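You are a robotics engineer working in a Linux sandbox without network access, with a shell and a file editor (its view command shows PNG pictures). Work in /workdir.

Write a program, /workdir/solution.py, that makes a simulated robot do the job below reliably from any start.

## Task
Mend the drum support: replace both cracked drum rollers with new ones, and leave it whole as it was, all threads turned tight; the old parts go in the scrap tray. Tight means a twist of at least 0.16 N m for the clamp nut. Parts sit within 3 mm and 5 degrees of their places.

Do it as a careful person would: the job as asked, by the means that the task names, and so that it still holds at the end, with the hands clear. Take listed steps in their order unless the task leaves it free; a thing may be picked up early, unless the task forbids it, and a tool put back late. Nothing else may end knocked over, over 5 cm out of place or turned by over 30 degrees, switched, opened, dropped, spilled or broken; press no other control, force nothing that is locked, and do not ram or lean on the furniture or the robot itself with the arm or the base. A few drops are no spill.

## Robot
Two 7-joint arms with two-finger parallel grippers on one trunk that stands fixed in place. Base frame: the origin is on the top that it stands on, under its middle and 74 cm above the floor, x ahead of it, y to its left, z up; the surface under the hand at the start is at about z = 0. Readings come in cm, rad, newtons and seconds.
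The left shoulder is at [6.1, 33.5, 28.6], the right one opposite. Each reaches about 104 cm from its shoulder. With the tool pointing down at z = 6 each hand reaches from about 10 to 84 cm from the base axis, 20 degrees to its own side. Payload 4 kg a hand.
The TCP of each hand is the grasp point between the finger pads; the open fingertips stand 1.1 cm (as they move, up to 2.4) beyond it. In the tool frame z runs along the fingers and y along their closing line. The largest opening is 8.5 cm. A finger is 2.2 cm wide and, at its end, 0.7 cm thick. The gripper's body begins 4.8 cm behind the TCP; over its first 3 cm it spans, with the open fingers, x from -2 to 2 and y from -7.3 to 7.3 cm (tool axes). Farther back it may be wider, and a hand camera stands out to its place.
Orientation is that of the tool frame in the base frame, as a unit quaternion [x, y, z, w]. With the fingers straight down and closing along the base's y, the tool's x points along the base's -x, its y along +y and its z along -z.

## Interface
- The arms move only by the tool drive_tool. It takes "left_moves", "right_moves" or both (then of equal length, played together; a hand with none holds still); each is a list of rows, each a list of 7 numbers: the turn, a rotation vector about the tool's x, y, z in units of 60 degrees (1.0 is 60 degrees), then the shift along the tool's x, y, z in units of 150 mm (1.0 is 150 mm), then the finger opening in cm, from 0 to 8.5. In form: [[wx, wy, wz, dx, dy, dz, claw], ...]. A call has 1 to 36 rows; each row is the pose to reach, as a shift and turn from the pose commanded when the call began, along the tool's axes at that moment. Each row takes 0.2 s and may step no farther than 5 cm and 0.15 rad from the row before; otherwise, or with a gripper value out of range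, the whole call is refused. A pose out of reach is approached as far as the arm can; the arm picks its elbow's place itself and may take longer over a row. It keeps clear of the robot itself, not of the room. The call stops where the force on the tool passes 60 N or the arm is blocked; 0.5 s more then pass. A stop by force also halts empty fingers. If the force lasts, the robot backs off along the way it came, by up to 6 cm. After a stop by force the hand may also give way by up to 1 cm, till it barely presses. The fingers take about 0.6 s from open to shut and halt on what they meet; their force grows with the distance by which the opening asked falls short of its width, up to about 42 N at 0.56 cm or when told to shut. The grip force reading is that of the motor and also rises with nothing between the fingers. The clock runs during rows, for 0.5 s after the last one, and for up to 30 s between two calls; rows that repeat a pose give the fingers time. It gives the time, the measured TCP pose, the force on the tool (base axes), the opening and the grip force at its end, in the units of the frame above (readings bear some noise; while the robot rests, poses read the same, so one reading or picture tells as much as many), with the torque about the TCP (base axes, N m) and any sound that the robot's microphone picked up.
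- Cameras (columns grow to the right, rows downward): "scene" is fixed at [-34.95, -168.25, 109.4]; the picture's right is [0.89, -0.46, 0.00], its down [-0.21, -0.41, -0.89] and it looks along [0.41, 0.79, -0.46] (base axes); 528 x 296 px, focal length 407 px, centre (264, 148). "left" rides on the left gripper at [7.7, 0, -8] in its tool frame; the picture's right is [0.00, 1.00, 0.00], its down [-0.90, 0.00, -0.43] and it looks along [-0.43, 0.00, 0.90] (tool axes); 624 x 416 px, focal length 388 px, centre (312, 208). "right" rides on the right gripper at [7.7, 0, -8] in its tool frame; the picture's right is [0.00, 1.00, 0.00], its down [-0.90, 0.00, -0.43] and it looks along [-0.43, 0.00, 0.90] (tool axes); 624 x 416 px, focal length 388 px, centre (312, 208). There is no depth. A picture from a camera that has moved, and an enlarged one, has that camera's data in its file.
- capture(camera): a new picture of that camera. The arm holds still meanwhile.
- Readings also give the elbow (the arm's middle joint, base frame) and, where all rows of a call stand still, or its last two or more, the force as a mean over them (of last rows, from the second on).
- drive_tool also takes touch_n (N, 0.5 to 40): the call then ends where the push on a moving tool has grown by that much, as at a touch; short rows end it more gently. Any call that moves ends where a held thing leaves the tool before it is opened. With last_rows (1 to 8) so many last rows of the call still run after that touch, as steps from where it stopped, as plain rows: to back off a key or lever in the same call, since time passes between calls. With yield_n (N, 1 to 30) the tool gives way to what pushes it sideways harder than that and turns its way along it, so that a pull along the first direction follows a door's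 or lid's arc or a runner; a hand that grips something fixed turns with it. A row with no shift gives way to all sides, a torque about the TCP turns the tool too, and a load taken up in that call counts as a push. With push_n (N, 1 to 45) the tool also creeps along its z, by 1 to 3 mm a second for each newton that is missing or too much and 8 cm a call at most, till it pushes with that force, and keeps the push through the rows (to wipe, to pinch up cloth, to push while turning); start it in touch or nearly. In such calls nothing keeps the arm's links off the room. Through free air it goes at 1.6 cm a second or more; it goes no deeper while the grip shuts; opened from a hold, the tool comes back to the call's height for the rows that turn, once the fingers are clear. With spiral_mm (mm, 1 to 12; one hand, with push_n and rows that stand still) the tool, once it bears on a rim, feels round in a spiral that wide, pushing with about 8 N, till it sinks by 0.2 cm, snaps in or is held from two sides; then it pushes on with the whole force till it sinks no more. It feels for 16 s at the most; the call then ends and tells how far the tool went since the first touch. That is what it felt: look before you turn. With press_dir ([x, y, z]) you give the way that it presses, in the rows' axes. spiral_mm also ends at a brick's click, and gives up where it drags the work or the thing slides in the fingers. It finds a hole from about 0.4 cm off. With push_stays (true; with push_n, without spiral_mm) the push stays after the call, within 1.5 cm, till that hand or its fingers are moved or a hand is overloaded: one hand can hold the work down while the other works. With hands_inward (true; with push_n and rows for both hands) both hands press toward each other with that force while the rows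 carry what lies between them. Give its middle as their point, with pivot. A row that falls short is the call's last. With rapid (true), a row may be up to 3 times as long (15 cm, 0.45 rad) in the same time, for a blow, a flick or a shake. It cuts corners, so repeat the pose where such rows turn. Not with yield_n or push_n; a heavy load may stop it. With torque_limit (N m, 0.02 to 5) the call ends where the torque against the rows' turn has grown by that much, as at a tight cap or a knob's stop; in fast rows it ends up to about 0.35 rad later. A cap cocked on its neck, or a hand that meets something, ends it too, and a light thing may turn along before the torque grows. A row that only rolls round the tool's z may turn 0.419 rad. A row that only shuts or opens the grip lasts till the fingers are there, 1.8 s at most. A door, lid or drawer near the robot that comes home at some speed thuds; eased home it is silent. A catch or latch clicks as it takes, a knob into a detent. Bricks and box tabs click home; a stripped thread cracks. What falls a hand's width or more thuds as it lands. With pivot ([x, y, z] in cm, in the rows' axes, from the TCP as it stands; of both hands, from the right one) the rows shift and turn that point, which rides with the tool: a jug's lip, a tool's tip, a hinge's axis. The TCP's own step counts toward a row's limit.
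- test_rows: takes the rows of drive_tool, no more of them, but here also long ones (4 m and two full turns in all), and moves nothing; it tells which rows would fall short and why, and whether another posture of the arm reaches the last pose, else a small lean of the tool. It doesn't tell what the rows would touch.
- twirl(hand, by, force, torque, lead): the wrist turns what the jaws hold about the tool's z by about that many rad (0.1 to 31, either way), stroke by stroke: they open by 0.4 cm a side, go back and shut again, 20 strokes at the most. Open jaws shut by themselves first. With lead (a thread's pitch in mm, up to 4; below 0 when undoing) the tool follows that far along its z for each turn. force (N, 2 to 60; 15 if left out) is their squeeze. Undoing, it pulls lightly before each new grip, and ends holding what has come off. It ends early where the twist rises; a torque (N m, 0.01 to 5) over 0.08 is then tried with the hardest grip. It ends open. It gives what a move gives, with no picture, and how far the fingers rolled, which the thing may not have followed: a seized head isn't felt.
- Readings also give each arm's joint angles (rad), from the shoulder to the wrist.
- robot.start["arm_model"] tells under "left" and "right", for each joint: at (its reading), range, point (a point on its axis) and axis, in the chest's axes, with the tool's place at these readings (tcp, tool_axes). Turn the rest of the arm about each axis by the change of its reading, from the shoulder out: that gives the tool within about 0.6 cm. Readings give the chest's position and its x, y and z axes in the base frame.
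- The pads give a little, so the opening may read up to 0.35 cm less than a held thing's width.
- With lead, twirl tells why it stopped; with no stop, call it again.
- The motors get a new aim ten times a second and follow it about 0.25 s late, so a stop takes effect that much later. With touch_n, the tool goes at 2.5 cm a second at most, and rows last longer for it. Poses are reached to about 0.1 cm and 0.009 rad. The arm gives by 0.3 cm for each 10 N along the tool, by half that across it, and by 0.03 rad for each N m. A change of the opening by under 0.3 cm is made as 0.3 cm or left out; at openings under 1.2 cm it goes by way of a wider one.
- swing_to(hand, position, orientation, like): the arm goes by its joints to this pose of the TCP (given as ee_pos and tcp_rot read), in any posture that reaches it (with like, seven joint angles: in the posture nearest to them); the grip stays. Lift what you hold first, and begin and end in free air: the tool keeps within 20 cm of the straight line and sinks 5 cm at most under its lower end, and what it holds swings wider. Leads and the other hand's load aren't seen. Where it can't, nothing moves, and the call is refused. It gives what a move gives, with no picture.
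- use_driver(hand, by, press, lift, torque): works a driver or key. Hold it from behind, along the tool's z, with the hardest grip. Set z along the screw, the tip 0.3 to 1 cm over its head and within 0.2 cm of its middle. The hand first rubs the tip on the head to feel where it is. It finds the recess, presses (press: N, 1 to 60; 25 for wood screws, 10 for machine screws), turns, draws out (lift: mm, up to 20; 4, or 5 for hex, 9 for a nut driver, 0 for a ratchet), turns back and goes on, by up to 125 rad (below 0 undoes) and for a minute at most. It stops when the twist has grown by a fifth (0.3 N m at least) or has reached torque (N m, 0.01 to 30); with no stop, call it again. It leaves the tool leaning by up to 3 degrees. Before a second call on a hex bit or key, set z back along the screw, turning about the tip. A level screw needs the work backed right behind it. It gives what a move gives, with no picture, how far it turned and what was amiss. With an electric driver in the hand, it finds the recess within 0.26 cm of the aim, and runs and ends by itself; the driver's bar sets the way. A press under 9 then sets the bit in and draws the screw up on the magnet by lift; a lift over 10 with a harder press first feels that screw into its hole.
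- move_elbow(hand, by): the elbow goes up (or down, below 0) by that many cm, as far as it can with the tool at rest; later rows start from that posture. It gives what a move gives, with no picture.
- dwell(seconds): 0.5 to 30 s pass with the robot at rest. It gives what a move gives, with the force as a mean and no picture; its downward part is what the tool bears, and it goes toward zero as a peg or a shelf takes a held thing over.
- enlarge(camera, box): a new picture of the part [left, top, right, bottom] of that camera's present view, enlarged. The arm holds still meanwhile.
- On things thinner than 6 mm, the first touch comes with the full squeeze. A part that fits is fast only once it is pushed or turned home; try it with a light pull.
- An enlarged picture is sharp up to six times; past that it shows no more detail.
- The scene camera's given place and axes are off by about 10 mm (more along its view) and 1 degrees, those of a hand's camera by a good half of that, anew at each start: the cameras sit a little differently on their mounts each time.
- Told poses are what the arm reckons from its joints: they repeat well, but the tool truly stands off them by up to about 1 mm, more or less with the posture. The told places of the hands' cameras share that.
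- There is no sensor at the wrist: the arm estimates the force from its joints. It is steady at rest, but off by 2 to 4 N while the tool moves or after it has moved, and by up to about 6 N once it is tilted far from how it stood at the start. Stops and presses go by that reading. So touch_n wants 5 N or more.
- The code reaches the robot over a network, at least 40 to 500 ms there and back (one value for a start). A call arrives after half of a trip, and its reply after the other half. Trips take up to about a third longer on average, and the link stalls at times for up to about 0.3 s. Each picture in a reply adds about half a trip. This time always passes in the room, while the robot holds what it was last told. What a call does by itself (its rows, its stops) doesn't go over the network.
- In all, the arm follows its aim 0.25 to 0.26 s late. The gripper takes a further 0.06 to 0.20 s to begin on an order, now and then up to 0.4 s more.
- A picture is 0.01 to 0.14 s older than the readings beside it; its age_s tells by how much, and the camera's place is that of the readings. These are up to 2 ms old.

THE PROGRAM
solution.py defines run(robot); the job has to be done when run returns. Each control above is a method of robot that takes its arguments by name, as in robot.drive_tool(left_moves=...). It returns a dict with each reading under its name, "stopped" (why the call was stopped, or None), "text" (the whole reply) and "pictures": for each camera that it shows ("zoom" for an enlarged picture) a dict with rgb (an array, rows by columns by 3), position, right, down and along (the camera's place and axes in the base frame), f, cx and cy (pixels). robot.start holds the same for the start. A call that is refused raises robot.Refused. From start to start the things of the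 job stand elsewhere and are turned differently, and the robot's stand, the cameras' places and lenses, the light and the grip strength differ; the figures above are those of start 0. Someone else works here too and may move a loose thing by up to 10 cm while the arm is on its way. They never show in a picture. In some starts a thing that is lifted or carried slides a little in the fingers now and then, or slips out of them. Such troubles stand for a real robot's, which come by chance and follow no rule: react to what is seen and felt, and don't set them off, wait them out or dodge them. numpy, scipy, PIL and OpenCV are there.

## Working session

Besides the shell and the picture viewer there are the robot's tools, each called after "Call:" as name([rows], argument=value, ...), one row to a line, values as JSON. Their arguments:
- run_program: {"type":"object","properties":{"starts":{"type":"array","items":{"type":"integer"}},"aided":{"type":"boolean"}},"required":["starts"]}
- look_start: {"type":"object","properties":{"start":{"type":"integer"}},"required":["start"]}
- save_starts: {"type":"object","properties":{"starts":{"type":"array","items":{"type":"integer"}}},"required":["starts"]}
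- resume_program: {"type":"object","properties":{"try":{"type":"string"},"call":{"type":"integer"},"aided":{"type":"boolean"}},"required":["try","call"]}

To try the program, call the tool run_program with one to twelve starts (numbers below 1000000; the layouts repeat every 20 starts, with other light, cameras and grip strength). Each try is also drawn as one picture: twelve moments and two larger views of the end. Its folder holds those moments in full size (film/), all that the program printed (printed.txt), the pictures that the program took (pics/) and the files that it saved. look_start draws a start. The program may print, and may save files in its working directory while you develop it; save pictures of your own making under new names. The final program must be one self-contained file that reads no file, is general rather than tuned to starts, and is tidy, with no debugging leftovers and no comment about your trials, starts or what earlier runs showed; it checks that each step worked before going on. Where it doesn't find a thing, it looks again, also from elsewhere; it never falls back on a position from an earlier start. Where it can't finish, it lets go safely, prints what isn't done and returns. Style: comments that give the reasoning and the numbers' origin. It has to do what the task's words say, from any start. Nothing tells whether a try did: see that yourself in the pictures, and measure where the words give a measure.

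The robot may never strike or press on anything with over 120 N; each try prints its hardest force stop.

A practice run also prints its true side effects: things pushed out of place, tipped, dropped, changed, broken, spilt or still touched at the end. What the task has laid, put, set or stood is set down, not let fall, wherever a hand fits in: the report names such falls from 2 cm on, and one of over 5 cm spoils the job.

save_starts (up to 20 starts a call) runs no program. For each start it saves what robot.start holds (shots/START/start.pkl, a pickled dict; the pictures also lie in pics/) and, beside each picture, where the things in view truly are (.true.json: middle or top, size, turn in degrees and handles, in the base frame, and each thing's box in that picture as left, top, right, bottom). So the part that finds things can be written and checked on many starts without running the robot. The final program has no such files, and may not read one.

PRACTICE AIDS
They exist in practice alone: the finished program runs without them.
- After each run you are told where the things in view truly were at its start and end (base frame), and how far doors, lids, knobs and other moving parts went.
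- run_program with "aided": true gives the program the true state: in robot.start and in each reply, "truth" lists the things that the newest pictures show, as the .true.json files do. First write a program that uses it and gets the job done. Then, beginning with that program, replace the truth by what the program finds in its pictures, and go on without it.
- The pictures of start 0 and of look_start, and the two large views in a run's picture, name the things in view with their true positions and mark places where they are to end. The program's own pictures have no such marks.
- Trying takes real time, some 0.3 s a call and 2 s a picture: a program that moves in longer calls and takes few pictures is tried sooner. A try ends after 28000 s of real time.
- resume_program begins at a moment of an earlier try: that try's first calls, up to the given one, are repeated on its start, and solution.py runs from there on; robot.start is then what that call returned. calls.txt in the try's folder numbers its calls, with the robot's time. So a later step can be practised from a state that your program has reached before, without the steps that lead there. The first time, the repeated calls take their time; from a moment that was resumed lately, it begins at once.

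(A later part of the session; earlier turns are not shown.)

```bash
cd /workdir && cat src/c_arm.py src/d_room.py
```

```text
# ------------------------------------------------------------------------------------------ moving

class Arm:
    """One arm with its camera.  Yaw is kept unwrapped, since the last joint has end stops."""

    def __init__(self, robot, side):
        self.robot, self.side = robot, side
        self.sign = 1 if side == "left" else -1
        self.shoulder = np.array([6.1, self.sign * 33.5, 28.6])
        self.mount = np.zeros(6)        # error of the camera's told place and axes
        self.table = 0.0                # the table's height as this arm reckons it
        self.studs = None               # the studs' tips as this arm reckons them
        self.wood = np.array([0.2, 0.42, 5.0])      # tone of the table, till a picture tells it
        self.part, self.hold = None, None           # what it holds; its foot in the tool's frame
        self.opening, self.lean = 8.5, 0.0
        self.reply = robot.start
        self.adopt_pose()

    @property
    def told_position(self):
        return np.array(self.reply[self.side + "_ee_pos"], float)

    @property
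    def position(self):
        return self.told_position - self.table * UP

    @property
    def axes(self):
        return Rotation.from_quat(self.reply[self.side + "_tcp_rot"]).as_matrix()

    @property
    def width(self):
        return self.reply[self.side + "_width"]

    def yaw_at(self, point, turn):
        """The yaw with the last joint `turn` away from one end stop; 10 to 330 is its range."""
        return heading_of(point - self.shoulder) + self.sign * turn

    def adopt_pose(self):
        """Take the measured pose as the commanded one, as the robot does after a stop."""
        self.aim, self.aim_axes = self.position, self.axes
        roll = np.degrees(self.reply[self.side + "_joint angles"][6])
        self.yaw = nearest_turn(heading_of(self.axes[:, 1]) - 90, self.yaw_at(self.aim, 170 - roll))

    def strain(self, tcp, yaw=0.0, lean=0.0):
        """0 in mid reach and 1 at its ends, on the way between this pose and the travel height."""
        wrists = [at_height(tcp, z) - WRIST * tool_axes(yaw, lean)[:, 2]
                  for z in (tcp[2], max(tcp[2], TRAVEL_Z))]
        return max(abs(2 * norm(w - self.shoulder) - sum(REACH)) for w in wrists) / np.ptp(REACH)

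    def load_boxes(self):
        if self.part is None:
            return []
        kind = self.part.kind
        half = np.array([BAR_LENGTH / 2 if kind is BAR else kind.radius, kind.radius, 0])
        return [(self.hold - half - kind.height * UP, self.hold + half)]

    def look(self, at=None, radius=0.0):
        """A picture; with `at`, enlarged (four times at most) to this radius about that point."""
        if at is not None:
            ray = camera_rays((at - self.position) @ self.axes, self.mount)
            half = PICTURE / 2 * np.clip(FOCAL * radius / ray[2] / (PICTURE[1] / 2), 0.25, 1)
            middle = np.clip(PICTURE / 2 + FOCAL * ray[:2] / ray[2], half, PICTURE - half)
            box = [int(round(edge)) for edge in (*(middle - half), *(middle + half))]
            if half[1] < 0.4 * PICTURE[1]:
                return View(self, self.robot.enlarge(camera=self.side, box=box)["pictures"]["zoom"])
        return View(self, self.robot.capture(camera=self.side)["pictures"][self.side])

    def drive(self, target, yaw=None, lean=None, step=4.0, rest=0, **options):
        """A straight move.  Returns why it was stopped, or None."""
        yaw, lean = self.yaw if yaw is None else yaw, self.lean if lean is None else lean
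        start, angles = self.aim, np.array([self.yaw, self.lean])
        turn = np.array([yaw, lean]) - angles
        askew = Rotation.from_matrix(self.aim_axes @ tool_axes(*angles).T).as_rotvec()
        # A row may turn by 0.15 rad (8.6 degrees).
        count = 1 + int(max(norm(target - start) / step, (norm(turn) + np.degrees(norm(askew))) / 8))
        poses = [(start + t * (target - start),
                  Rotation.from_rotvec((1 - t) * askew).as_matrix() @ tool_axes(*(angles + t * turn)))
                 for t in [*np.arange(1, count + 1) / count, *[1.0] * rest]]
        most = 20 if norm(turn) > 160 else 36       # rows in a call, which turns under half a turn
        stopped = None
        while poses and not stopped:
            batch, poses = poses[:most], poses[most:]
            rows = [[*Rotation.from_matrix(self.aim_axes.T @ axes).as_rotvec() / np.radians(60),
                     *self.aim_axes.T @ (point - self.aim) / 15, self.opening] for point, axes in batch]
            self.reply = self.robot.drive_tool(
                **{self.side + "_moves": np.array(rows).tolist()}, **options)
            self.aim, self.aim_axes = batch[-1]
            stopped = self.reply["stopped"]
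        self.yaw, self.lean = yaw, lean
        if stopped or "push_n" in options or not self.arrived():
            self.adopt_pose()
        # The pads give by up to 0.35; a narrower reading means that the part is gone.
        if self.part and self.width < 2 * self.part.kind.radius - 0.6:
            name, self.part = self.part.kind.name, None
            raise Slipped(f"the {name} slipped out of the fingers")
        return stopped

    def arrived(self):
        """Whether the tool stands where it was sent, give or take the joints' friction."""
        askew = Rotation.from_matrix(self.axes @ self.aim_axes.T).magnitude()
        return norm(self.position - self.aim) < 0.25 and askew < 0.02

    def go(self, target, yaw=None, lean=None):
        """A move through free air, checked.  Falling short isn't told as a stop."""
        yaw, lean = self.yaw if yaw is None else yaw, self.lean if lean is None else lean
        for _ in range(3):
            stopped = self.drive(target, yaw, lean)
            if not stopped and norm(self.position - target) < 0.25 and abs(self.yaw - yaw) < 1.5:
                return
        raise Trouble(f"the {self.side} hand did not get to {np.round(target, 1)}")

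    def rise(self):
        """Straight up to the travel height; gently at first, as a part may be on its axle."""
        if self.aim[2] < TRAVEL_Z - 0.3:
            self.drive(at_height(self.aim, TRAVEL_Z), step=1.0)

    def feel(self, target):
        """Move slowly toward the target.  Returns whether something was met on the way.
        The force reading wanders, so a touch counts only when it comes again at the same place."""
        yaw, last = self.yaw, None
        for _ in range(8):
            if not self.drive(target, yaw, step=0.35, touch_n=TOUCH):
                return False
            if last is not None and abs(self.position[2] - last) < 0.12:
                break
            last = self.position[2]
        return True

    def set_fingers(self, opening):
        self.opening = min(opening, 8.5)
        self.drive(self.aim, rest=2)

    def release(self):
        """Open just enough to be clear of the part."""
        self.part = None
        self.set_fingers(self.width + 1.4)

    def twirl(self, **options):
        """Returns why the turning stopped, or an empty text."""
        self.reply = self.robot.twirl(hand=self.side, **options)
        self.opening = min(self.width, 8.5)
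        self.adopt_pose()
        return self.reply["stopped"] or ""


# --------------------------------------------------------------------------------------- the table

@dataclass(eq=False)
class Part:
    kind: Kind
    axle: int           # where it belongs: 0 right, 1 left, None for the bar
    at: np.ndarray      # middle of its foot
    fitted: bool        # whether it is on the support
    heading: float = 0.0


def disc(middle, radius):
    points = level_grid(middle, radius, 0.4)
    return points[np.linalg.norm(points - middle, axis=-1) <= radius + 0.1]


def block(middle, heading, length, width, rim=None):
    """Points on a level rectangle; with `rim`, only on a border of that width."""
    along, across = np.meshgrid(np.linspace(-0.5, 0.5, int(length / 0.4) + 1) * length,
                                np.linspace(-0.5, 0.5, int(width / 0.4) + 1) * width)
    keep = np.minimum(length / 2 - abs(along), width / 2 - abs(across)) <= (rim or width)
    return (middle + along[keep][:, None] * level_vector(heading)
            + across[keep][:, None] * level_vector(heading + 90))


class Table:
    """What stands on the table, mapped in the support's frame."""
    STEP = 0.5

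    def __init__(self, studs):
        self.origin = at_height(np.mean(studs, 0), 0)
        self.n = level_vector(nearest_turn(heading_of(studs[1] - studs[0]) + 90,
                                           heading_of(self.origin), 180))
        self.u = np.cross(UP, self.n)
        self.us, self.ns = np.meshgrid(np.arange(-60, 70, self.STEP),
                                       np.arange(-45, 40, self.STEP), indexing="ij")
        self.cells = self.point(self.us[..., None], self.ns[..., None])
        self.bare = np.zeros(self.us.shape, bool)
        self.leaflet = np.zeros(self.us.shape)      # its height over each cell
        self.tray, self.tray_heading = None, 0.0
        self.parts = []

    def point(self, u, n, z=0.0):
        return self.origin + u * self.u + n * self.n + z * UP

    def place(self, point):
        return (point - self.origin) @ self.u, (point - self.origin) @ self.n

    def cell(self, point):
        u, n = self.place(point)
        index = np.round([(u - self.us[0, 0]) / self.STEP, (n - self.ns[0, 0]) / self.STEP])
        return tuple(np.clip(index.astype(int).T, 0, np.array(self.us.shape) - 1).T)

    def within(self, polygon):
        corners = np.array(self.cell(np.array([self.point(*corner) for corner in polygon])))
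        mask = np.zeros(self.us.shape, np.uint8)
        return cv2.fillConvexPoly(mask, corners[::-1].T.astype(np.int32), 1) > 0

    def map_out(self, views):
        """A cell is bare if any view shows wood there.  Behind the support, a large patch that
        is never wood and mostly paper is the leaflet, which rises from its front edge."""
        wood, pale = (np.any([v.shows(self.cells) & v.colour(name, self.cells) for v in views], 0)
                      for name in ("wood", "pale"))
        support = np.any([self.within(outline) for outline in (PLATE, *BATTENS)], 0)
        self.bare = ndimage.binary_closing(wood & ~support)
        paper = ndimage.binary_opening(pale & ~wood & (self.ns > 11), iterations=2)
        labels, count = ndimage.label(paper)
        self.leaflet[:] = 0
        for label in range(1, count + 1):
            outline = np.argwhere(labels == label)[:, ::-1].astype(np.int32)
            if len(outline) * self.STEP ** 2 > 40:
                hull = cv2.fillConvexPoly(np.zeros(paper.shape, np.uint8), cv2.convexHull(outline), 1)
                slope = hull * (np.cumsum(hull, 1) + 1) * self.STEP * LEAFLET_SLOPE
                self.leaflet = np.maximum(self.leaflet, np.minimum(slope, LEAFLET_Z))

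    def obstacles(self, but=None):
        """Points on the tops of everything that a hand could meet."""
        raised = self.leaflet > 0
        things = [self.cells[raised] + self.leaflet[raised][:, None] * UP,
                  self.cells[self.within(PLATE)] + PLATE_Z * UP,
                  *(self.cells[self.within(batten)] + (PLATE_Z - 0.3) * UP for batten in BATTENS),
                  disc(self.point(0, PULLEY_N, PULLEY_Z), PULLEY_RADIUS),
                  *(disc(self.point(u, 0, z), 0.6) for u in AXLE_U for z in np.arange(3, 11.5)),
                  block(at_height(self.tray, TRAY_SIZE[2]), self.tray_heading, *TRAY_SIZE[:2], rim=0.45),
                  *(disc(np.array([6.1, y, z]), 5.0)[::3]       # the arms' own columns
                    for y in (-33.5, 33.5) for z in np.arange(2, 44, 3))]
        for part in self.parts:
            if part is not but:
                top = part.at + part.kind.height * UP
                things.append(block(top, part.heading, BAR_LENGTH, 2 * BAR.radius)
                              if part.kind is BAR else disc(top, part.kind.radius))
        return np.concatenate(things)

    def free_spot(self, part, wish, usable):
        """The bare spot in front of the support that is nearest to the wish and passes `usable`."""
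        free = self.bare.copy()
        free[self.cell(self.obstacles(but=part))] = False
        room = ndimage.distance_transform_edt(np.pad(free, 1))[1:-1, 1:-1] * self.STEP
        if part.kind is BAR:        # it is laid down parallel to u
            room = ndimage.minimum_filter1d(room, int(BAR_LENGTH / self.STEP), 0)
        # Room for the open fingers, and to spare if the table has it.
        for spare in (4.5, 2.5):
            spots = self.cells[(room > part.kind.opening / 2 + spare) & (self.ns < 0)][::3]
            for spot in spots[np.argsort(np.linalg.norm(spots - wish, axis=1))]:
                if usable(spot):
                    return spot
        raise Trouble(f"there is no free spot for the {part.kind.name}")


def clearance(points, tcp, yaw, lean, opening):
    """How near the hand in this pose comes to any of the points."""
    local = ((points - tcp) @ tool_axes(yaw, lean))[:, None]
    low, high = hand_boxes(opening).transpose(1, 0, 2)
    outside = np.maximum(np.maximum(low - local, local - high), 0)
    return float(np.sqrt((outside ** 2).sum(-1).min(initial=100.0)))
```

```bash
cd /workdir && cat src/e_job.py
```

```text
# ----------------------------------------------------------------------------------------- the job

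ASIDE, SCRAP, FIT = "aside", "scrap", "fit"
LEANS = (0, 8, -8, 16, -16, 24, -24)
# Views of a stud for the calibration: height, turn, shift ahead and shift sideways.  The turns
# tell the camera's place from the stud's, and the heights and shifts its tilt from its place.
NEAR_VIEWS = ((22, 40, 0, 0), (15, 40, 0, 0), (15, 130, 0, 0), (15, 220, 0, 0), (15, 305, 0, 0),
              (20, 130, 0, 6), (20, 130, 0, -6), (20, 40, 5, 0), (17, 40, -4, 0))
FAR_VIEWS = ((15, 40, 0, 0), (15, 130, 0, 0), (15, 40, -5, 0))


class Job:
    def __init__(self, robot):
        self.robot = robot
        self.arms = [Arm(robot, "right"), Arm(robot, "left")]
        self.working = None     # the arm that is over the table; the other one is parked
        self.table = None

    # ---- getting about

    def park(self, arm):
        """Up beside its own shoulder: clear of the work and of the other arm."""
        spot = np.array([29.0, arm.sign * 49.6, 38.0])
        self.route(arm, spot, arm.yaw_at(spot, 40), 0.0)

    def travel(self, arm, target, yaw, lean=0.0):
        """Bring this arm to the target, or to the travel height above it."""
        if self.working not in (arm, None):
            self.park(self.working)
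        self.working = arm
        self.route(arm, at_height(target, max(target[2], TRAVEL_Z)), yaw, lean)

    def route(self, arm, target, yaw, lean):
        """Low places near the leaflet are entered and left from the front, without turning."""
        def front_of(point):
            n = self.table.place(point)[1] if self.table else 0
            return point - n * self.table.n if n > 7 and point[2] < SURVEY_Z - 1 else None

        arm.rise()
        if norm(target - arm.aim) > 4 or abs(yaw - arm.yaw) > 20:
            if front_of(arm.aim) is not None:
                arm.go(front_of(arm.aim))
            if front_of(target) is not None:
                arm.go(front_of(target), yaw, lean)
        arm.go(target, yaw, lean)

    def look_round(self, point, turns=(25, 80, 135, 190, 245, 300)):
        """Views all round from high above the point, by the arm that reaches it best."""
        point = at_height(point, SURVEY_Z)
        arm = min(self.arms, key=lambda arm: arm.strain(point))
        while arm.strain(point) > 0.95:
            point = point + at_height(arm.shoulder - point, 0) * 0.05
        for turn in turns:
            self.travel(arm, point, arm.yaw_at(point, turn))
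            yield arm.look()

    # ---- finding things

    def find_support(self):
        """Roughly, as the cameras aren't calibrated yet.  The hands stay above the leaflet."""
        def views():
            yield from first
            for spot in ((35, -12), (35, 12), (55, -20), (55, 20)):
                yield from self.look_round(np.array([*spot, 0.0]), (25, 115, 205, 295))

        first = [View(arm, self.robot.start["pictures"][arm.side]) for arm in self.arms]
        for arm in self.arms:
            arm.go(at_height(arm.aim, max(arm.aim[2], SURVEY_Z)))
            self.park(arm)
        studs = next(filter(None, map(find_studs, views())), None)
        if studs is None:
            raise Trouble("the support is not to be seen")
        self.table = Table(studs)

    def calibrate(self, arm):
        """Fit the camera's mounting and the studs' places to views of the studs' tips.

        Each arm keeps its own figures, so its own errors cancel when it goes to what it saw."""
        rough = np.array([self.table.point(u, 0, TIP_Z) for u in AXLE_U])
        arm.studs, sightings = rough, []

        def misses(x):
            tips = [at_height(xy, TIP_Z) for xy in x[6:].reshape(2, 2)]
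            return np.array([(view.pixels(tips[axle], x[:6]) - pixel) * scale
                             for view, axle, pixel, scale in sightings])

        def solve():
            # A sighting is good to 0.3 mm; the mounting is off by about 7 mm and 0.01 rad.
            start = np.r_[np.zeros(6), rough[:, :2].ravel()]
            spread = np.r_[[0.7] * 3, [0.01] * 3, [3.0] * 4]
            x = least_squares(lambda x: np.r_[misses(x).ravel() / 0.03, (x - start) / spread],
                              start, loss="soft_l1", f_scale=2.0, x_scale=spread).x
            arm.mount = x[:6]
            arm.studs = np.array([at_height(xy, TIP_Z) for xy in x[6:].reshape(2, 2)])
            return np.linalg.norm(misses(x), axis=1)

        near = int(np.argmin([arm.strain(stud) for stud in rough]))
        for axle, poses in ((near, NEAR_VIEWS), (1 - near, FAR_VIEWS)):
            for z, turn, ahead, sideways in poses:
                stud = arm.studs[axle]
                yaw = arm.yaw_at(stud, turn)
                tcp = at_height(stud, z) + ahead * level_vector(yaw) + sideways * level_vector(yaw + 90)
                if arm.strain(tcp) > 1:
                    continue
                self.travel(arm, tcp, yaw)
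                view = arm.look(stud, 4.5)
                for nut in find_round(view, NUT, at_height(stud, NUT.seat), 3.0)[:1]:
                    tip, _ = fit_rims(view, at_height(nut, TIP_Z), STUD_RIMS, 1.0)
                    sightings.append((view, axle, view.pixels(tip), norm(tip - view.eye()) / view.focal))
                    solve()
        if len(sightings) < 5 or (solve() < 0.1).sum() < 5:
            raise Trouble(f"the {arm.side} camera could not be calibrated")

        # A touch of the shut fingers on the tip ties the arm's heights to the support's.
        stud, fingertip = arm.studs[near], hand_boxes(0)[0, 1, 2]
        arm.opening = 0.0
        self.travel(arm, at_height(stud, TRAVEL_Z + 1.5), arm.yaw_at(stud, 40))
        if not arm.feel(stud + (fingertip - 2) * UP):
            raise Trouble("the stud is not where it was seen")
        arm.table = arm.position[2] - TIP_Z - fingertip
        arm.aim = arm.aim - arm.table * UP
        arm.rise()
        arm.set_fingers(8.5)
        solve()

    def survey(self):
        """Calibrate both hands, map the table, and find the tray and the new rollers."""
        views = []
        for arm, u in zip(self.arms, (-18, 22)):
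            views += self.look_round(self.table.point(u, -3))
            self.calibrate(arm)
            self.table = Table(arm.studs)
        table = self.table
        further = [(0, -18), (40, 0), (0, 8), (-35, -10), (30, -22)]
        while True:
            table.map_out(views)
            table.tray, table.tray_heading, share = find_slab(views, "red", TRAY_SIZE, table.origin, 55)
            rollers = self.new_rollers(views)
            if share > 0.7 and len(rollers) == 2:
                break
            if not further:
                raise Trouble("the scrap tray or a new roller is not to be seen")
            views += self.look_round(table.point(*further.pop(0)))

        table.parts = [Part(kind, axle, table.point(u, 0, kind.seat), True)
                       for kind in (NUT, SPACER, OLD_ROLLER) for axle, u in enumerate(AXLE_U)]
        table.parts.append(Part(BAR, None, table.point(0, 0, BAR.seat), True, heading_of(table.u)))
        table.parts += [Part(NEW_ROLLER, axle, at, False)
                        for axle, at in enumerate(sorted(rollers, key=table.place))]

    def new_rollers(self, views):
        """The two blue hubs that most views agree on.  Those printed on the leaflet lie above
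        the table, so no two views put them at the same place."""
        seen = [at for view in views for at in find_round(view, NEW_ROLLER, at_height(view.tcp, 0), 50)]
        rollers = []
        while seen and len(rollers) < 2:
            group = max(([b for b in seen if norm(a - b) < 1.5] for a in seen), key=len)
            middle = np.median(group, 0)
            if len(group) > 1 and self.table.leaflet[self.table.cell(middle)] < 5:
                rollers.append(middle)
            seen = [at for at in seen if norm(at - middle) > 4]
        return rollers

    def sight(self, view, part, span):
        """Look in this view for a part that lies loose.  Notes where it is, if it shows."""
        kind, around = part.kind, at_height(part.at, 0)
        if kind is BAR:
            size = (BAR_LENGTH, 2 * BAR.radius, BAR.height)
            middle, heading, share = find_slab([view], "orange", size, around, span)
            if share < 0.6:
                return False
            holes = [fit_rims(view, middle + u * level_vector(heading) + BAR.height * UP, BAR.rims)[0]
                     for u in AXLE_U]
            if abs(norm(holes[1] - holes[0]) - np.ptp(AXLE_U)) < 0.3:
                middle, heading = at_height(np.mean(holes, 0), 0), heading_of(holes[1] - holes[0])
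            part.at, part.heading = middle, heading
            return True
        twins = [other.at for other in self.table.parts if other.kind is kind and other is not part]
        for at in sorted(find_round(view, kind, around, span), key=lambda at: norm(at - around)):
            if all(norm((at - twin)[:2]) > 2 * kind.radius for twin in twins):
                top, clarity = fit_rims(view, at + kind.height * UP, kind.rims)
                if clarity > 0.7:
                    part.at = top - kind.height * UP
                    return True
        return False

    def search(self, part):
        """Look for a part that is not where it was: round that place, then all over the table."""
        others = [self.table.point(u, n) for u, n in ((0, -15), (30, -5), (-25, -8), (0, 6))]
        for point in (part.at, *others):
            if any(self.sight(view, part, 60) for view in self.look_round(point)):
                return
        raise Trouble(f"the {part.kind.name} is not to be seen")

    # ---- choosing how to hold a part

    def seat(self, arm, part):
        """Where the part's foot belongs on the support."""
        studs = arm.studs if part.kind is BAR else arm.studs[[part.axle]]
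        return at_height(studs.mean(0), part.kind.seat)

    def grips(self, arm, part, foot, heading, leans=(0,), opening=None):
        """The hand's poses that hold the part at this place, as (cost, TCP, yaw, lean).

        The cost grows as the arm nears the end of its reach and the hand nears other things."""
        kind = part.kind
        points = self.table.obstacles(but=part)
        apart = np.linalg.norm((points - foot)[:, :2], axis=1)
        points = points[(points[:, 2] > foot[2] + 0.2) & (apart > kind.radius) & (apart < 22)]
        if kind is BAR:
            yaws = [nearest_turn(heading + end, arm.yaw_at(foot, 170)) for end in (0, 180)]
        else:
            yaws = [arm.yaw_at(foot, turn) for turn in range(25, 320, 10)]
        for lean, yaw in itertools.product(leans, yaws):
            tcp = foot + kind.grip * UP - (BAR_OFFSET if kind is BAR else 0) * level_vector(yaw)
            strain = arm.strain(tcp, yaw, lean)
            turn = arm.sign * (yaw - arm.yaw_at(foot, 0))
            if strain <= 1 and 10 <= turn <= 330:
                gap = clearance(points, tcp, yaw, lean, opening or kind.opening)
                crowding = 6 * max(0, 1.0 - gap) + 0.2 * max(0, 2.5 - gap)
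                yield strain + crowding + abs(lean) / 40 + abs(turn - 45) / 2000, tcp, yaw, lean

    def destination(self, arm, part, goal):
        return self.seat(arm, part) if goal == FIT else self.table.tray

    def goal_strain(self, arm, part, goal):
        if goal == ASIDE:
            return 0.0
        spare = 0.2 if goal == SCRAP else 0.0       # for the two ends of the tray
        return arm.strain(self.destination(arm, part, goal) + part.kind.grip * UP) + spare

    def plan_pick(self, part, goal):
        """The best arm and pose.  One that can't go on to the goal costs a second handling."""
        options = []
        for arm in self.arms:
            foot = self.seat(arm, part) if part.fitted else part.at
            heading = heading_of(arm.studs[1] - arm.studs[0]) if part.fitted else part.heading
            leans = LEANS if part.kind.height > 2 and not part.fitted else (0,)
            onward = self.goal_strain(arm, part, goal)
            for cost, tcp, yaw, lean in self.grips(arm, part, foot, heading, leans):
                direct = onward <= 1 and lean == 0
                options.append((cost + (onward if direct else 2.5), arm, tcp, yaw, lean))
        if not options:
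            raise Trouble(f"neither hand reaches the {part.kind.name}")
        return min(options, key=lambda option: option[0])[1:]

    def best_grip(self, arm, part, foot, heading=0.0, opening=None):
        options = list(self.grips(arm, part, foot, heading, (arm.lean,), opening))
        if not options:
            raise Trouble(f"the {arm.side} hand does not reach {np.round(foot, 1)}")
        return min(options, key=lambda option: option[0])[2]

    # ---- handling

    def pick(self, part, goal):
        """Take the part and lift it.  A loose one is looked at last thing: it may have been moved."""
        kind = part.kind
        for _ in range(6):
            arm, tcp, yaw, lean = self.plan_pick(part, goal)
            arm.opening = kind.opening
            if not part.fitted:
                before, heading = part.at, part.heading
                if kind is BAR:     # seen from its side, both of its holes show
                    across = min((nearest_turn(heading + side, arm.yaw_at(part.at, 170))
                                  for side in (90, -90)), key=lambda angle: abs(angle - yaw))
                    self.travel(arm, part.at, across)
                else:
                    self.travel(arm, tcp, yaw, lean)
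                if not self.sight(arm.look(), part, 13):
                    self.search(part)
                    continue
                if norm(part.at - before) > 1.5:
                    continue
                if kind is BAR:
                    yaw = nearest_turn(part.heading, yaw, 180)
                    tcp = part.at + kind.grip * UP - BAR_OFFSET * level_vector(yaw)
                else:
                    tcp = tcp + part.at - before
            self.travel(arm, tcp, yaw, lean)
            arm.feel(tcp)
            if arm.position[2] < tcp[2] + 0.3:
                arm.set_fingers(0.0)
                if abs(arm.width - 2 * kind.radius) < 0.4:
                    self.lift(arm, part, self.seat(arm, part) if part.fitted else part.at)
                    return arm
                arm.set_fingers(kind.opening)
            arm.rise()
        raise Trouble(f"the {kind.name} could not be gripped")

    def lift(self, arm, part, foot):
        """The fingers have centred the part between them; note how it sits, and go up."""
        arm.part, arm.hold = part, (foot - arm.position) @ arm.axes * (1, 0, 1)
        part.fitted = False
        arm.rise()

    def unscrew(self, nut):
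        """Turn the nut off its stud and lift it."""
        for _ in range(2):
            arm, tcp, yaw, _ = self.plan_pick(nut, ASIDE)
            arm.opening = NUT.opening
            self.travel(arm, tcp, yaw)
            if arm.feel(tcp) and arm.position[2] > tcp[2] + 0.3:
                continue
            for _ in range(5):      # a call makes 2.5 turns at most
                if "come off" in arm.twirl(by=-20, lead=-PITCH, force=40):
                    arm.opening = 0.0
                    self.lift(arm, nut, arm.position - NUT.grip * UP)
                    return arm
        raise Trouble("a clamp nut does not come off")

    def set_down(self, arm, foot, yaw):
        """Lower the held part till it stands, and let go.  Not if it meets something higher up."""
        part = arm.part
        tcp = foot - tool_axes(yaw, arm.lean) @ arm.hold
        self.travel(arm, tcp, yaw, arm.lean)
        stands = arm.feel(tcp - 0.8 * UP) and arm.position[2] < tcp[2] + 0.7
        if stands:
            part.at = at_height(arm.position + arm.axes @ arm.hold, foot[2])
            part.heading = arm.yaw
            arm.release()
        arm.rise()
        return stands

    def set_aside(self, arm, part, goal):
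        """Lay the part on a bare spot, from which the arm that suits its goal can take it."""
        table = self.table
        taker = min(self.arms, key=lambda other: self.goal_strain(other, part, goal if goal != ASIDE else FIT))
        u = 0 if part.kind is BAR else AXLE_U[part.axle]
        wish = table.point(2 * u, -14) if goal == ASIDE else table.point(u, -18)

        def usable(spot):
            tcp = spot + part.kind.grip * UP
            return max(taker.strain(tcp), arm.strain(tcp)) < 0.8

        for _ in range(4):
            spot = table.free_spot(part, wish, usable)
            if self.set_down(arm, spot, self.best_grip(arm, part, spot, heading_of(table.u))):
                return
            table.bare[table.cell(disc(spot, 4.0))] = False
        raise Trouble(f"the {part.kind.name} could not be set down")

    def scrap(self, arm, part):
        """Stand the roller in the emptier end of the tray, which is looked at last thing."""
        table = self.table
        for attempt in range(8):
            sides = [nearest_turn(table.tray_heading + side, arm.yaw_at(table.tray, 170)) for side in (90, -90)]
            sides.sort(key=lambda yaw: abs(yaw - arm.yaw_at(table.tray, 100)))
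            self.travel(arm, table.tray, sides[attempt // 2 % 2])
            view = arm.look()
            before = table.tray
            middle, heading, share = find_slab([view], "red", TRAY_SIZE, before, 14)
            if share > 0.15:
                table.tray, table.tray_heading = middle, heading
            if share < 0.3 or norm(middle - before) > 1.0:
                continue
            ends = [at_height(middle, TRAY_FLOOR) + end * level_vector(heading) for end in (-4.2, 4.2)]

            def redness(end):
                points = disc(end + 1.5 * UP, 2.5)
                return view.colour("red", points[view.shows(points)]).mean()

            foot = max(ends, key=redness)
            for other in table.parts:
                if other.kind is OLD_ROLLER and other is not part and not other.fitted:
                    other.at = min(ends, key=redness)
            if self.set_down(arm, foot, self.best_grip(arm, part, foot, opening=7.3)):
                return
        raise Trouble("the cracked roller could not be set down in the tray")

    def hole_in_hand(self, arm):
        """From the TCP to the top of the held part's hole (of the bar, the one under the camera)."""
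        kind = arm.part.kind
        top = arm.position + arm.axes @ arm.hold + kind.height * UP
        if kind is BAR:
            top = top + AXLE_U[0] * level_vector(arm.yaw)
        seen, clarity = fit_rims(arm.look(top, max(kind.radius, 1.8)), top, kind.rims, 1.0)
        return (seen if clarity > 0.7 else top) - arm.position

    def fit(self, arm, part):
        """Lower the part over its stud, and let go only once it is down on its seat."""
        kind, foot = part.kind, self.seat(arm, part)
        yaw = self.best_grip(arm, part, foot, heading_of(arm.studs[1] - arm.studs[0]))
        stud = foot + (AXLE_U[0] * level_vector(yaw) if kind is BAR else 0)
        bottom = (THREAD_START if kind is NUT else kind.seat) + arm.hold[2]
        self.travel(arm, foot - tool_axes(yaw) @ arm.hold, yaw)
        for _ in range(3):
            tcp = at_height(stud - self.hole_in_hand(arm), bottom)
            self.travel(arm, tcp, yaw)
            # The hole has under 1 mm of play, the arm lands within 1 mm: it may catch on the
            # stud's tip or on the axle's shoulder, and then has to feel round for the way in.
            for _ in range(3):
                touched = arm.feel(tcp - 0.8 * UP)
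                if arm.position[2] > bottom + 0.4:
                    arm.drive(arm.aim, rest=1, push_n=10, spiral_mm=4)
                    tcp = at_height(arm.aim, bottom)
                if touched and abs(arm.position[2] - bottom) < 0.4:
                    arm.release()
                    part.at, part.fitted, part.heading = foot, True, yaw
                    if kind is NUT:
                        self.tighten(arm, part)
                    arm.rise()
                    return
            arm.rise()
        raise Trouble(f"the {kind.name} does not go onto its axle")

    def tighten(self, arm, nut):
        """Run the nut down from the start of its thread till the twist rises to TIGHT."""
        stud = arm.studs[nut.axle]
        arm.go(at_height(stud, THREAD_START + NUT.grip + 0.1), arm.yaw_at(stud, 40))
        for _ in range(5):      # 2.5 turns each
            if "torque asked" in arm.twirl(by=16, lead=PITCH, force=20, torque=TIGHT):
                break
        else:
            raise Trouble("a clamp nut does not come tight")
        arm.opening = 8.5
        arm.rise()
        if abs(self.proud(arm, nut)) > 0.25:
            raise Trouble("a clamp nut is tight but not down on the bar")

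    def proud(self, arm, part):
        """How far the part's top stands above where it belongs.  On its axle it can't move
        sideways, so a shift in the slanting view is a matter of height."""
        top = self.seat(arm, part) + part.kind.height * UP
        view = arm.look(top, part.kind.radius + 2)
        ray = top - view.eye()
        seen, _ = fit_rims(view, top, part.kind.rims, 1.0)
        return -ray[2] * ((seen - top)[:2] @ ray[:2]) / (ray[:2] @ ray[:2])

    def bring(self, part, goal):
        """Take the part to its goal, by way of the table if the hand that has it can't."""
        for _ in range(6):
            try:
                screwed = part.kind is NUT and part.fitted
                arm = self.unscrew(part) if screwed else self.pick(part, goal)
                if goal == ASIDE:
                    return self.set_aside(arm, part, goal)
                if arm.lean or self.goal_strain(arm, part, goal) > 1:
                    self.set_aside(arm, part, goal)
                else:
                    return (self.fit if goal == FIT else self.scrap)(arm, part)
            except Slipped as slip:
                print(f"{slip}; looking for it")
                part.at = self.working.position
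                self.working.set_fingers(8.5)
                self.search(part)
        raise Trouble(f"the {part.kind.name} keeps slipping")

    # ---- the whole

    def look_over(self):
        """From high above: the bar and both nuts are on, and both old rollers are in the tray."""
        table, arm = self.table, self.arms[0]
        spot = table.point(-14, -8, SURVEY_Z)
        self.travel(arm, spot, nearest_turn(heading_of(table.n), arm.yaw_at(spot, 150)))
        view = arm.look()
        whole = find_studs(view)
        scrap = find_round(view, OLD_ROLLER, at_height(table.tray, TRAY_FLOOR), 9)

    def steps(self):
        """The job as (what, how), in order."""
        def handle(kind, axle, goal):
            return lambda: self.bring(
                next(p for p in self.table.parts if p.kind is kind and p.axle == axle), goal)

        steps = [("find the support", self.find_support), ("survey the table", self.survey)]
        for verb, kind, goal in (
                ("take off", NUT, ASIDE), ("take off", BAR, ASIDE), ("take off", SPACER, ASIDE),
                ("scrap", OLD_ROLLER, SCRAP), ("fit", NEW_ROLLER, FIT), ("refit", SPACER, FIT),
                ("refit", BAR, FIT), ("refit and tighten", NUT, FIT)):
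            for axle, side in [(None, "")] if kind is BAR else [(0, "right "), (1, "left ")]:
                steps.append((f"{verb} the {side}{kind.name}", handle(kind, axle, goal)))
        return steps + [("look the work over", self.look_over)]

    def withdraw(self):
        """Set down what a hand still holds, and take the hands clear."""
        arm = self.working
        if arm and arm.part:
            self.set_aside(arm, arm.part, ASIDE)
        if arm:
            self.park(arm)


def run(robot):
    job = Job(robot)
    steps = job.steps()
    try:
        while steps:
            steps[0][1]()
            steps.pop(0)
    except (Trouble, robot.Refused) as trouble:
        print(f"Stopped: {trouble}.  Not done: {'; '.join(what for what, _ in steps)}.")
        try:
            job.withdraw()
        except (Trouble, robot.Refused) as trouble:
            print(f"The hands could not be taken clear: {trouble}.")
    else:
        print("Both rollers are replaced, the nuts are tight and the old rollers are in the tray.")
```

```bash
cd /workdir && cat src/z_dev.py mk.sh lg.sh scan.py sv.py off.py; ls; ls runs 2>/dev/null | tail -20
```

```text
# ======================= development tracing (not part of the final program)
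import pickle as _pk, functools as _ft, traceback as _tb, time as _tm
_F=open('log.txt','w'); _V=[]; _depth=[0]; _N=[0]; _T={}
def _s(x):
    if isinstance(x,np.ndarray): return str(np.round(x,2).tolist()) if x.size<13 else f'<{x.shape}>'
    if isinstance(x,(float,np.floating)): return f'{x:.2f}'
    if isinstance(x,Kind): return x.name
    if isinstance(x,Part): return f'{x.kind.name}{x.axle}@{_s(x.at)}'
    if isinstance(x,Arm): return x.side
    if isinstance(x,View): return f'V{x.idx}'
    if isinstance(x,(tuple,list)): return '('+','.join(_s(y) for y in x[:6])+')'
    if isinstance(x,(Job,Table)) or callable(x): return ''
    return str(x)
def _log(*a): _F.write(' '*_depth[0]+' '.join(str(x) for x in a)+'\n'); _F.flush()
class _Proxy:
    def __init__(s,r): s._r=r; s.start=r.start; s.Refused=r.Refused
    def __getattr__(s,n):
        f=getattr(s._r,n)
        def g(**k):
            try: r=f(**k)
            except s._r.Refused as e: _log('REFUSED',n,e); raise
            _N[0]+=1
            if n in('capture','enlarge'):
                _T['t']=r.get('truth')
            else:
                h=k.get('hand') or ('left' if 'left_moves' in k else 'right')
                ex=[l[:230] for l in r['text'].split('\n') if not l.startswith(('left_','right_','chest','clock')) and 'allow a turn' not in l]
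                ex=['TOUCH' if 'changed by as much as was asked' in l else l for l in ex]
                o={a:b for a,b in k.items() if not a.endswith('moves') and a!='hand'}
                if h+'_ee_pos' in r: _log(f'#{_N[0]}',n[:5],h[0],o or '','t',r['clock'],'p',r[h+'_ee_pos'],'F',r[h+'_force'],'w',r[h+'_width'],'J',np.round(r[h+'_joint angles'],1).tolist(),ex or '')
                else: _log(f'#{_N[0]}',n,ex)
            return r
        return g
_vi=View.__init__
def _vinit(s,arm,pic):
    _vi(s,arm,pic); s.idx=len(_V)
    _V.append(dict(side=arm.side,tcp=s.tcp,w=arm.width,mount=arm.mount.copy(),table=arm.table,wood=arm.wood.copy(),load=s.load,truth=_T.get('t'),call=_N[0],
        pic={**{k:v for k,v in pic.items() if k!='rgb'},'png':cv2.imencode('.png',np.ascontiguousarray(pic['rgb']))[1]}))
    tr=[f"{t['name'].replace('drum ','').replace('axle ','').replace('clamp ','')}{t['centre']}t{t.get('tilt')}" for t in (_T.get('t') or []) if 'centre' in t and norm((np.array(t['centre'])-s.tcp)[:2])<4.5]
    _log(f'#{_N[0]} V{s.idx}',*(tr if s.tcp[2]<16 else []))
View.__init__=_vinit
def _wrap(f,name,pre=True):
    @_ft.wraps(f)
    def g(*a,**k):
        if pre: _log('>',name,*[_s(x) for x in a])
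        _depth[0]+=1
        try: r=f(*a,**k)
        except Exception as e: _depth[0]-=1; _log('<',name,'RAISED',repr(e)); raise
        _depth[0]-=1
        if not pre: _log('=',name,*[_s(x) for x in a[:4] if not isinstance(x,tuple)],'->',_s(r))
        if name=='calibrate': _log('CAL',a[1].side,np.round(a[1].mount,3).tolist(),_s(a[1].studs),'table',_s(a[1].table))
        if name=='survey': _log('SURVEY',*[_s(p) for p in a[0].table.parts[-2:]],'tray',_s(a[0].table.tray),a[0].table.tray_heading); _T['map']=(a[0].table.bare.copy(),a[0].table.leaflet.copy())
        return r
    return g
for _n in ('calibrate','survey','find_support','search','pick','unscrew','set_aside','scrap','fit','tighten','bring','withdraw','recover','park','look_over'):
    if hasattr(Job,_n): setattr(Job,_n,_wrap(getattr(Job,_n),_n))
for _n in ('plan_pick','sight','hole_in_hand','set_down','proud','inspect'):
    if hasattr(Job,_n): setattr(Job,_n,_wrap(getattr(Job,_n),_n,False))
for _n in ('fit_rims','find_slab','find_studs'): globals()[_n]=_wrap(globals()[_n],_n,False)
_run=run
def run(robot):
    try: _run(_Proxy(robot))
    except Exception: _log(_tb.format_exc()); print(_tb.format_exc()[-600:])
    finally: _pk.dump(dict(views=_V,map=_T.get('map')),open('log.pkl','wb'))
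#!/bin/sh
cd /workdir; cat src/[a-e]_*.py > main.py
if [ "$1" = final ]; then cp main.py solution.py; else cat main.py src/z_dev.py > solution.py; fi
python -m py_compile solution.py && wc -l main.py
#!/bin/sh
# compact view of a run's log
sed 's/ J \[[^]]*\]//; s/{.touch_n.: 6.0} /T /' runs/$1*/log.txt | grep -v "drive .  t .*w [0-9.]* $" | grep -v "> park" | cut -c1-${2:-200}
import sys,glob,re,numpy as np
for f in sorted(glob.glob(f'runs/{sys.argv[1]}*/log.txt')):
    L=open(f).read().split('\n');o=[];cur=''
    for i,l in enumerate(L):
        if l.startswith('> bring'):
            cur=re.sub(r'@.*\]','',l[9:]).replace('clamp ','').replace(' roller','').replace('tie barNone','bar');npick=0
        if '= hole_in_hand' in l:
            m=[x for x in L[i-3:i] if 'fit_rims' in x]
            if m:
                v=[float(x) for x in re.findall(r'-?\d+\.\d+',m[-1].split('V')[1])];d=np.hypot(v[4]-v[0],v[5]-v[1])
                if d>.2 or v[7]<.85:o.append(f'{cur}:inhand{d:.2f}/{v[7]}')
        if 'spiral_mm' in l: o.append(f'{cur}:sp'+('' if 'sank' in l else '!'+l.split("stopped")[-1][20:70]))
        if 'RAISED' in l and 'RAISED' not in L[i-1]: o.append(f'{cur}:'+l.split('RAISED')[1][:60]+re.search(r' p (\[[^]]*\])',[x for x in L[:i] if ' p [' in x][-1]).group(1))
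        if '> search' in l: o.append(cur+':search')
        if '= plan_pick' in l:
            npick+=1
            if npick==2:o.append(cur+':replan')
        if 'set_down' in l and 'False' in l:o.append(cur+':setdown-fail')
        if 'out of reach' in l or 'REFUSED' in l:o.append(cur+':short')
        if 'stopped' in l and not any(k in l for k in('come off','torque asked','spiral_mm','held thing left')): o.append(cur+':'+l.split('stopped')[1][:70])
        if re.search(r' V\d+ ',l) and '#' in l:
            for m in re.finditer(r'([a-z ]+)\[[^]]*\]t(\d+)',l):
                if int(m.group(2))>2:o.append(f'{cur}:{m.group(1).strip()} tilt{m.group(2)}')
        m=re.search(r'proud.*-> (-?[\d.]+)',l)
        if m and abs(float(m.group(1)))>.17:o.append(f'{cur}:proud{m.group(1)}')
    print(f.split('/')[1],' | '.join(o))
import sys
from off import *
d=load(sys.argv[1]);ims=[]
for i in eval(sys.argv[2]):
    v=mkview(d['views'][i]);im=v.raw.copy();cv2.putText(im,str(i),(4,24),0,0.8,(0,255,255),2);ims.append(im)
    if len(sys.argv)>5: ims.append(lab(v))
tile(ims,int(sys.argv[3]),int(sys.argv[4]))
import pickle,numpy as np,cv2,json
exec(open('src/a_head.py').read()+open('src/b_see.py').read())
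class FA:
    def __init__(s,p,w,mount=None):
        s.told_position=np.array(p,float);s.width=w;s.mount=np.zeros(6) if mount is None else mount;s.table=0.;s.wood=np.array([0.22,0.42,4.95])
    def load_boxes(s): return []
def startview(s,h):
    st=pickle.load(open(f'shots/{s}/start.pkl','rb'))
    return View(FA(st[h+'_ee_pos'],8.5),st['pictures'][h])
COL=dict(wood=(60,90,120),pale=(255,255,255),black=(0,160,0),blue=(255,100,0),orange=(0,160,255),red=(0,0,255))
def lab(v):
    im=np.zeros(v.rgb.shape,np.uint8)
    for k,c in COL.items(): im[v.masks[k]]=c
    return im
def tile(ims,cols,W,out='v/a.png'):
    ims=[cv2.resize(i,(W,int(i.shape[0]*W/i.shape[1])),interpolation=cv2.INTER_AREA if W<i.shape[1] else cv2.INTER_CUBIC) for i in ims]
    H=max(i.shape[0] for i in ims);ims=[np.pad(i,((0,H-i.shape[0]),(0,0),(0,0))) for i in ims]
    ims+=[ims[0]*0]*(-len(ims)%cols)
    cv2.imwrite(out,np.vstack([np.hstack(ims[i:i+cols]) for i in range(0,len(ims),cols)]))
import glob
def load(run):
    d=pickle.load(open(glob.glob(f'runs/{run}*/log.pkl')[0],'rb'))
    return d
def mkview(r,mount=None):
    a=FA(r['tcp'],r['w'],r['mount'] if mount is None else mount);a.table=r['table'];a.wood=r['wood'];a.load_boxes=lambda:r['load']
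    pic=dict(r['pic']);pic['rgb']=cv2.imdecode(pic['png'],1)
    v=View(a,pic);v.raw=pic['rgb'][:,:,::-1].copy();v.truth=r['truth'];return v
__pycache__
cal0.pkl
exp6.pkl
exp7.pkl
lg.sh
lib0.py
lib1.py
lst.py
main.py
mk.sh
mont.py
obs0.pkl
off.py
pics
runs
scan.py
shots
showlog.py
solution.py
src
start0
sv.py
t1.py
t2.py
t3.py
t4.py
t5.py
t6.py
t7.py
tile.py
v
002_start0
003_start0
004_start0
005_start0
005_start17
005_start19
005_start2
005_start4
005_start5
006_start0
007_start0
008_start0
009_start0
010_start0
011_start10
011_start12
011_start13
011_start2
011_start7
011_start8
```

```bash
cd /workdir && ls runs/011_start7 runs/011_start7/film | head -50; cat t7.py; cat t4.py; nproc; free -g
```

```text
runs/011_start7:
calls.txt
film
film.png
log.pkl
log.txt
pics
printed.txt
solution.py

runs/011_start7/film:
00_0s.png
01_31s.png
02_48s.png
03_75s.png
04_102s.png
05_122s.png
06_155s.png
07_190s.png
08_425s.png
09_689s.png
10_815s.png
11_960s.png
from off import *
import sys
S={}
for f in sorted(glob.glob('runs/01[0-9]*/log.pkl')):
    V=pickle.load(open(f,'rb'))['views'];fin={s:[v for v in V if v['side']==s][-1]['mount'] for s in('left','right')}
    for r in V[2:]:
        if r['pic']['f']>400 or not r['truth']:continue
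        v=mkview(r,fin[r['side']]);w=v.arm.wood
        def add(k,P):
            P=P[v.shows(P)]
            if len(P)<8:return
            c=np.median(v.sample(v.rgb,P),0);L=np.log(c+4);t=np.array([L[0]-L[1],L[1]-L[2],L.mean()])-w
            wr=np.exp([w[0],0,-w[1]]);S.setdefault(k,[]).append([*t,(c[1]-c[2])/max(c[0]-c[2],1),(c[0]-c[2])/c[0],(1-wr[2])/(wr[0]-wr[2]),1-wr[2]/wr[0]])
        a=np.linspace(0,6.28,24);ring=np.stack([np.cos(a),np.sin(a),0*a],1)
        for t in r['truth']:
            if 'centre' not in t:continue
            c=np.array(t['centre']);n=t['name']
            if t.get('tilt',0)>3 or norm((c-v.tcp)[:2])>30:continue
            if n=='tie bar':
                for o in(-5,0,5): add('bar',c+UP*.45+(o+np.linspace(-2,2,12))[:,None]*level_vector(t['yaw']))
            if n=='scrap tray' and r['tcp'][2]>30:
                for o in(-4,4):add('tray',c-UP*1.1+ring*2+o*level_vector(t['yaw']+90))
            covered=any(u['name']=='tie bar' and u['centre'][2]>8 and u['centre'][2]<9 for u in r['truth'] if 'centre' in u)
            if n=='cracked drum roller' and (c[2]<3 or not covered) and c[2]<8: add('hub',c+UP*1.5+ring*.95);add('tyre',c+UP*1.2+ring*2.35)
            if n=='axle spacer' and c[2]<1: add('spacer',c+UP*.7+ring*.88)
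            if n=='clamp nut' and c[2]<11: add('nut',c+UP*.8+ring*.85)
            if n=='drum roller' and c[2]<2: add('blue',c+UP*1.5+ring*.95);add('btyre',c+UP*1.2+ring*2.35)
np.set_printoptions(suppress=True,precision=2,linewidth=150)
for k,x in S.items():
    print(k,len(x));print(np.percentile(x,[1,10,50,90,99],0).T)
from off import *
import time
ims=[]
for s in range(20):
    o=[]
    for h in('left','right'):
        v=startview(s,h);t=time.time()
        r=find_studs(v)
        o.append(None if r is None else np.round(np.r_[r[0][:2],r[1][:2]],1).tolist())
        ro=find_round(v,NEW_ROLLER,at_height(v.tcp,0),50)
        o.append([np.round(x[:2],1).tolist() for x in ro])
        if h=='right':
            c,hd,sc=find_slab([v],'red',TRAY_SIZE,at_height(v.tcp,0),30);o.append((np.round(c[:2],1).tolist(),float(hd),round(sc,2)))
        if (s+(h=='left'))%2: ims.append(lab(v))
    print(s,*o,round(time.time()-t,1))
tile(ims,5,320)
2
               total        used        free      shared  buff/cache   available
Mem:               3           0           3           0           0           3
Swap:              0           0           0
```

View /workdir/start0/pics/000_scene.png

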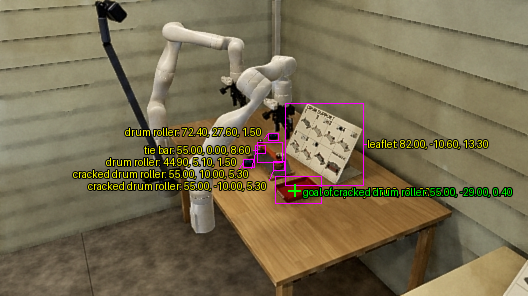

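```bash
cd /workdir && ./lg.sh 011_start7 230 | tail -75 | cut -c1-230
```

```text
   #149 drive l T t 750.3 p [42.45, -16.37, 2.71] F [-0.7, 2.3, 2.3] w 2.15 ['TOUCH']
   #150 drive l T t 751.7 p [42.47, -16.39, 2.71] F [1.7, 1.8, 0.9] w 2.15 ['TOUCH']
  = set_down  left [42.42, -16.26, 0.0] 21.13 -> True
> bring  spacer1@[28.29, 21.22, 6.8] aside
 > pick  spacer1@[28.29, 21.22, 6.8] aside
  = plan_pick  spacer1@[28.29, 21.22, 6.8] aside -> (right,[28.28, 21.21, 9.45],22.93,0)
  #156 drive r T t 772.3 p [28.37, 21.23, 9.47] F [0.1, 0.5, 1.0] w 4.44 
 > set_aside  right spacer1@[28.29, 21.22, 6.8] aside
   #161 drive r T t 790.8 p [14.88, 25.51, 2.68] F [1.4, 1.2, 5.0] w 2.03 
   #162 drive r T t 792.2 p [14.86, 25.51, 2.68] F [1.5, 1.1, 2.4] w 2.03 ['TOUCH']
   #163 drive r T t 793.6 p [14.88, 25.51, 2.68] F [1.0, 0.4, 1.6] w 2.03 ['TOUCH']
  = set_down  right [14.85, 25.47, 0.0] -183.44 -> True
> bring  cracked roller0@[42.42, 7.08, 3.8] scrap
 > pick  cracked roller0@[42.42, 7.08, 3.8] scrap
  = plan_pick  cracked roller0@[42.42, 7.08, 3.8] scrap -> (right,[42.41, 7.08, 6.6],3.18,0)
  #168 drive r T t 810.7 p [42.4, 6.95, 6.59] F [-0.1, 0.1, 0.9] w 8.53 
 > scrap  right cracked roller0@[42.42, 7.08, 3.8]
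  #172 V42 cracked roller[55.9, -6.4, 13.7]t0 scrap tray[55.9, -6.4, 1.5]t0
  = find_slab (V42) red [55.85, -6.35, 0.0] -> ([55.85, -6.35, 0.0],44.00,0.60)
   #174 drive r T t 828.5 p [52.79, -9.32, 3.25] F [0.2, 0.5, 1.8] w 5.71 ['TOUCH']
   #175 drive r T t 829.9 p [52.84, -9.3, 3.25] F [0.7, 0.4, 0.5] w 5.71 ['TOUCH']
  = set_down  right [52.83, -9.27, 0.4] -107.59 -> True
> bring  cracked roller1@[28.29, 21.22, 3.8] scrap
 > pick  cracked roller1@[28.29, 21.22, 3.8] scrap
  = plan_pick  cracked roller1@[28.29, 21.22, 3.8] scrap -> (right,[28.28, 21.21, 6.6],22.93,0)
  #180 drive r T t 845.7 p [28.29, 21.24, 6.61] F [-0.2, -1.3, 0.4] w 8.53 
 > scrap  right cracked roller1@[28.29, 21.22, 3.8]
  #184 V43 cracked roller[55.7, -6.3, 13.7]t0 cracked roller[52.8, -9.3, 1.9]t0 scrap tray[55.9, -6.3, 1.5]t0
  = find_slab (V43) red [55.85, -6.35, 0.0] -> ([55.85, -6.35, 0.0],44.00,0.40)
   #186 drive r T t 864.8 p [58.79, -3.46, 3.27] F [-0.5, 1.0, 0.2] w 5.8 ['TOUCH']
   #187 drive r T t 866.1 p [58.8, -3.46, 3.27] F [-0.1, 1.1, 0.1] w 5.8 ['TOUCH']
  = set_down  right [58.88, -3.43, 0.4] -105.33 -> True
> bring  new roller0@[30.97, 4.25, 0.0] fit
 > pick  new roller0@[30.97, 4.25, 0.0] fit
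  = plan_pick  new roller0@[30.97, 4.25, 0.0] fit -> (right,[30.97, 4.25, 2.8],31.62,0)
  #191 V44 roller[30.8, 4.0, 1.5]t0
   = fit_rims V44 [30.67, 3.95, 3.0] -> ([30.76, 4.01, 3.0],1.21)
  = sight  V44 new roller0@[30.76, 4.01, 0.0] 13 -> True
  #193 drive r T t 885.0 p [30.8, 4.06, 3.22] F [0.7, 0.2, 2.1] w 8.55 ['TOUCH']
  #194 drive r T t 886.1 p [30.68, 4.21, 3.07] F [0.3, -0.1, 4.6] w 8.61 
  = plan_pick  new roller0@[30.76, 4.01, 0.0] fit -> (right,[30.76, 4.01, 2.8],21.69,0)
  #199 V45
  = sight  V45 new roller0@[30.76, 4.01, 0.0] 13 -> False
  > search  new roller0@[30.76, 4.01, 0.0]
   #203 V46
   = sight  V46 new roller0@[30.76, 4.01, 0.0] 60 -> False
   #205 V47
   = sight  V47 new roller0@[30.76, 4.01, 0.0] 60 -> False
   #207 V48
   = sight  V48 new roller0@[30.76, 4.01, 0.0] 60 -> False
   #209 V49
   = sight  V49 new roller0@[30.76, 4.01, 0.0] 60 -> False
   #211 V50
   = sight  V50 new roller0@[30.76, 4.01, 0.0] 60 -> False
   #213 V51
   = sight  V51 new roller0@[30.76, 4.01, 0.0] 60 -> False
   #216 V52
   = sight  V52 new roller0@[30.76, 4.01, 0.0] 60 -> False
   #218 V53
   = sight  V53 new roller0@[30.76, 4.01, 0.0] 60 -> False
   #220 V54
   = sight  V54 new roller0@[30.76, 4.01, 0.0] 60 -> False
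   #222 V55
   = sight  V55 new roller0@[30.76, 4.01, 0.0] 60 -> False
   #224 V56
   = sight  V56 new roller0@[30.76, 4.01, 0.0] 60 -> False
   #226 V57
   = sight  V57 new roller0@[30.76, 4.01, 0.0] 60 -> False
   #228 drive l  t 955.9 p [11.78, 29.73, 34.03] F [2.3, -0.1, 0.7] w 3.51 ["left hand out of reach, approached as far as the arm can: row 8 (row 8: the arm would meet the robot's body; short by 0.5 cm and 0.07 rad)"]
   #229 drive l  t 956.9 p [11.8, 29.71, 34.04] F [2.2, 0.0, 0.7] w 3.51 ["left hand out of reach, approached as far as the arm can: row 1 (row 1: the arm would meet the robot's body; short by 0.8 cm and 0.122 rad)"]
   #230 drive l  t 957.8 p [11.8, 29.71, 34.04] F [2.2, -0.1, 0.8] w 3.51 ["left hand out of reach, approached as far as the arm can: row 1 (row 1: the arm would meet the robot's body; short by 0.8 cm and 0.122 rad)"]
  < search RAISED Trouble('the left hand did not get to [10.6 31.8 34. ]')
 < pick RAISED Trouble('the left hand did not get to [10.6 31.8 34. ]')
< bring RAISED Trouble('the left hand did not get to [10.6 31.8 34. ]')
> withdraw 
```

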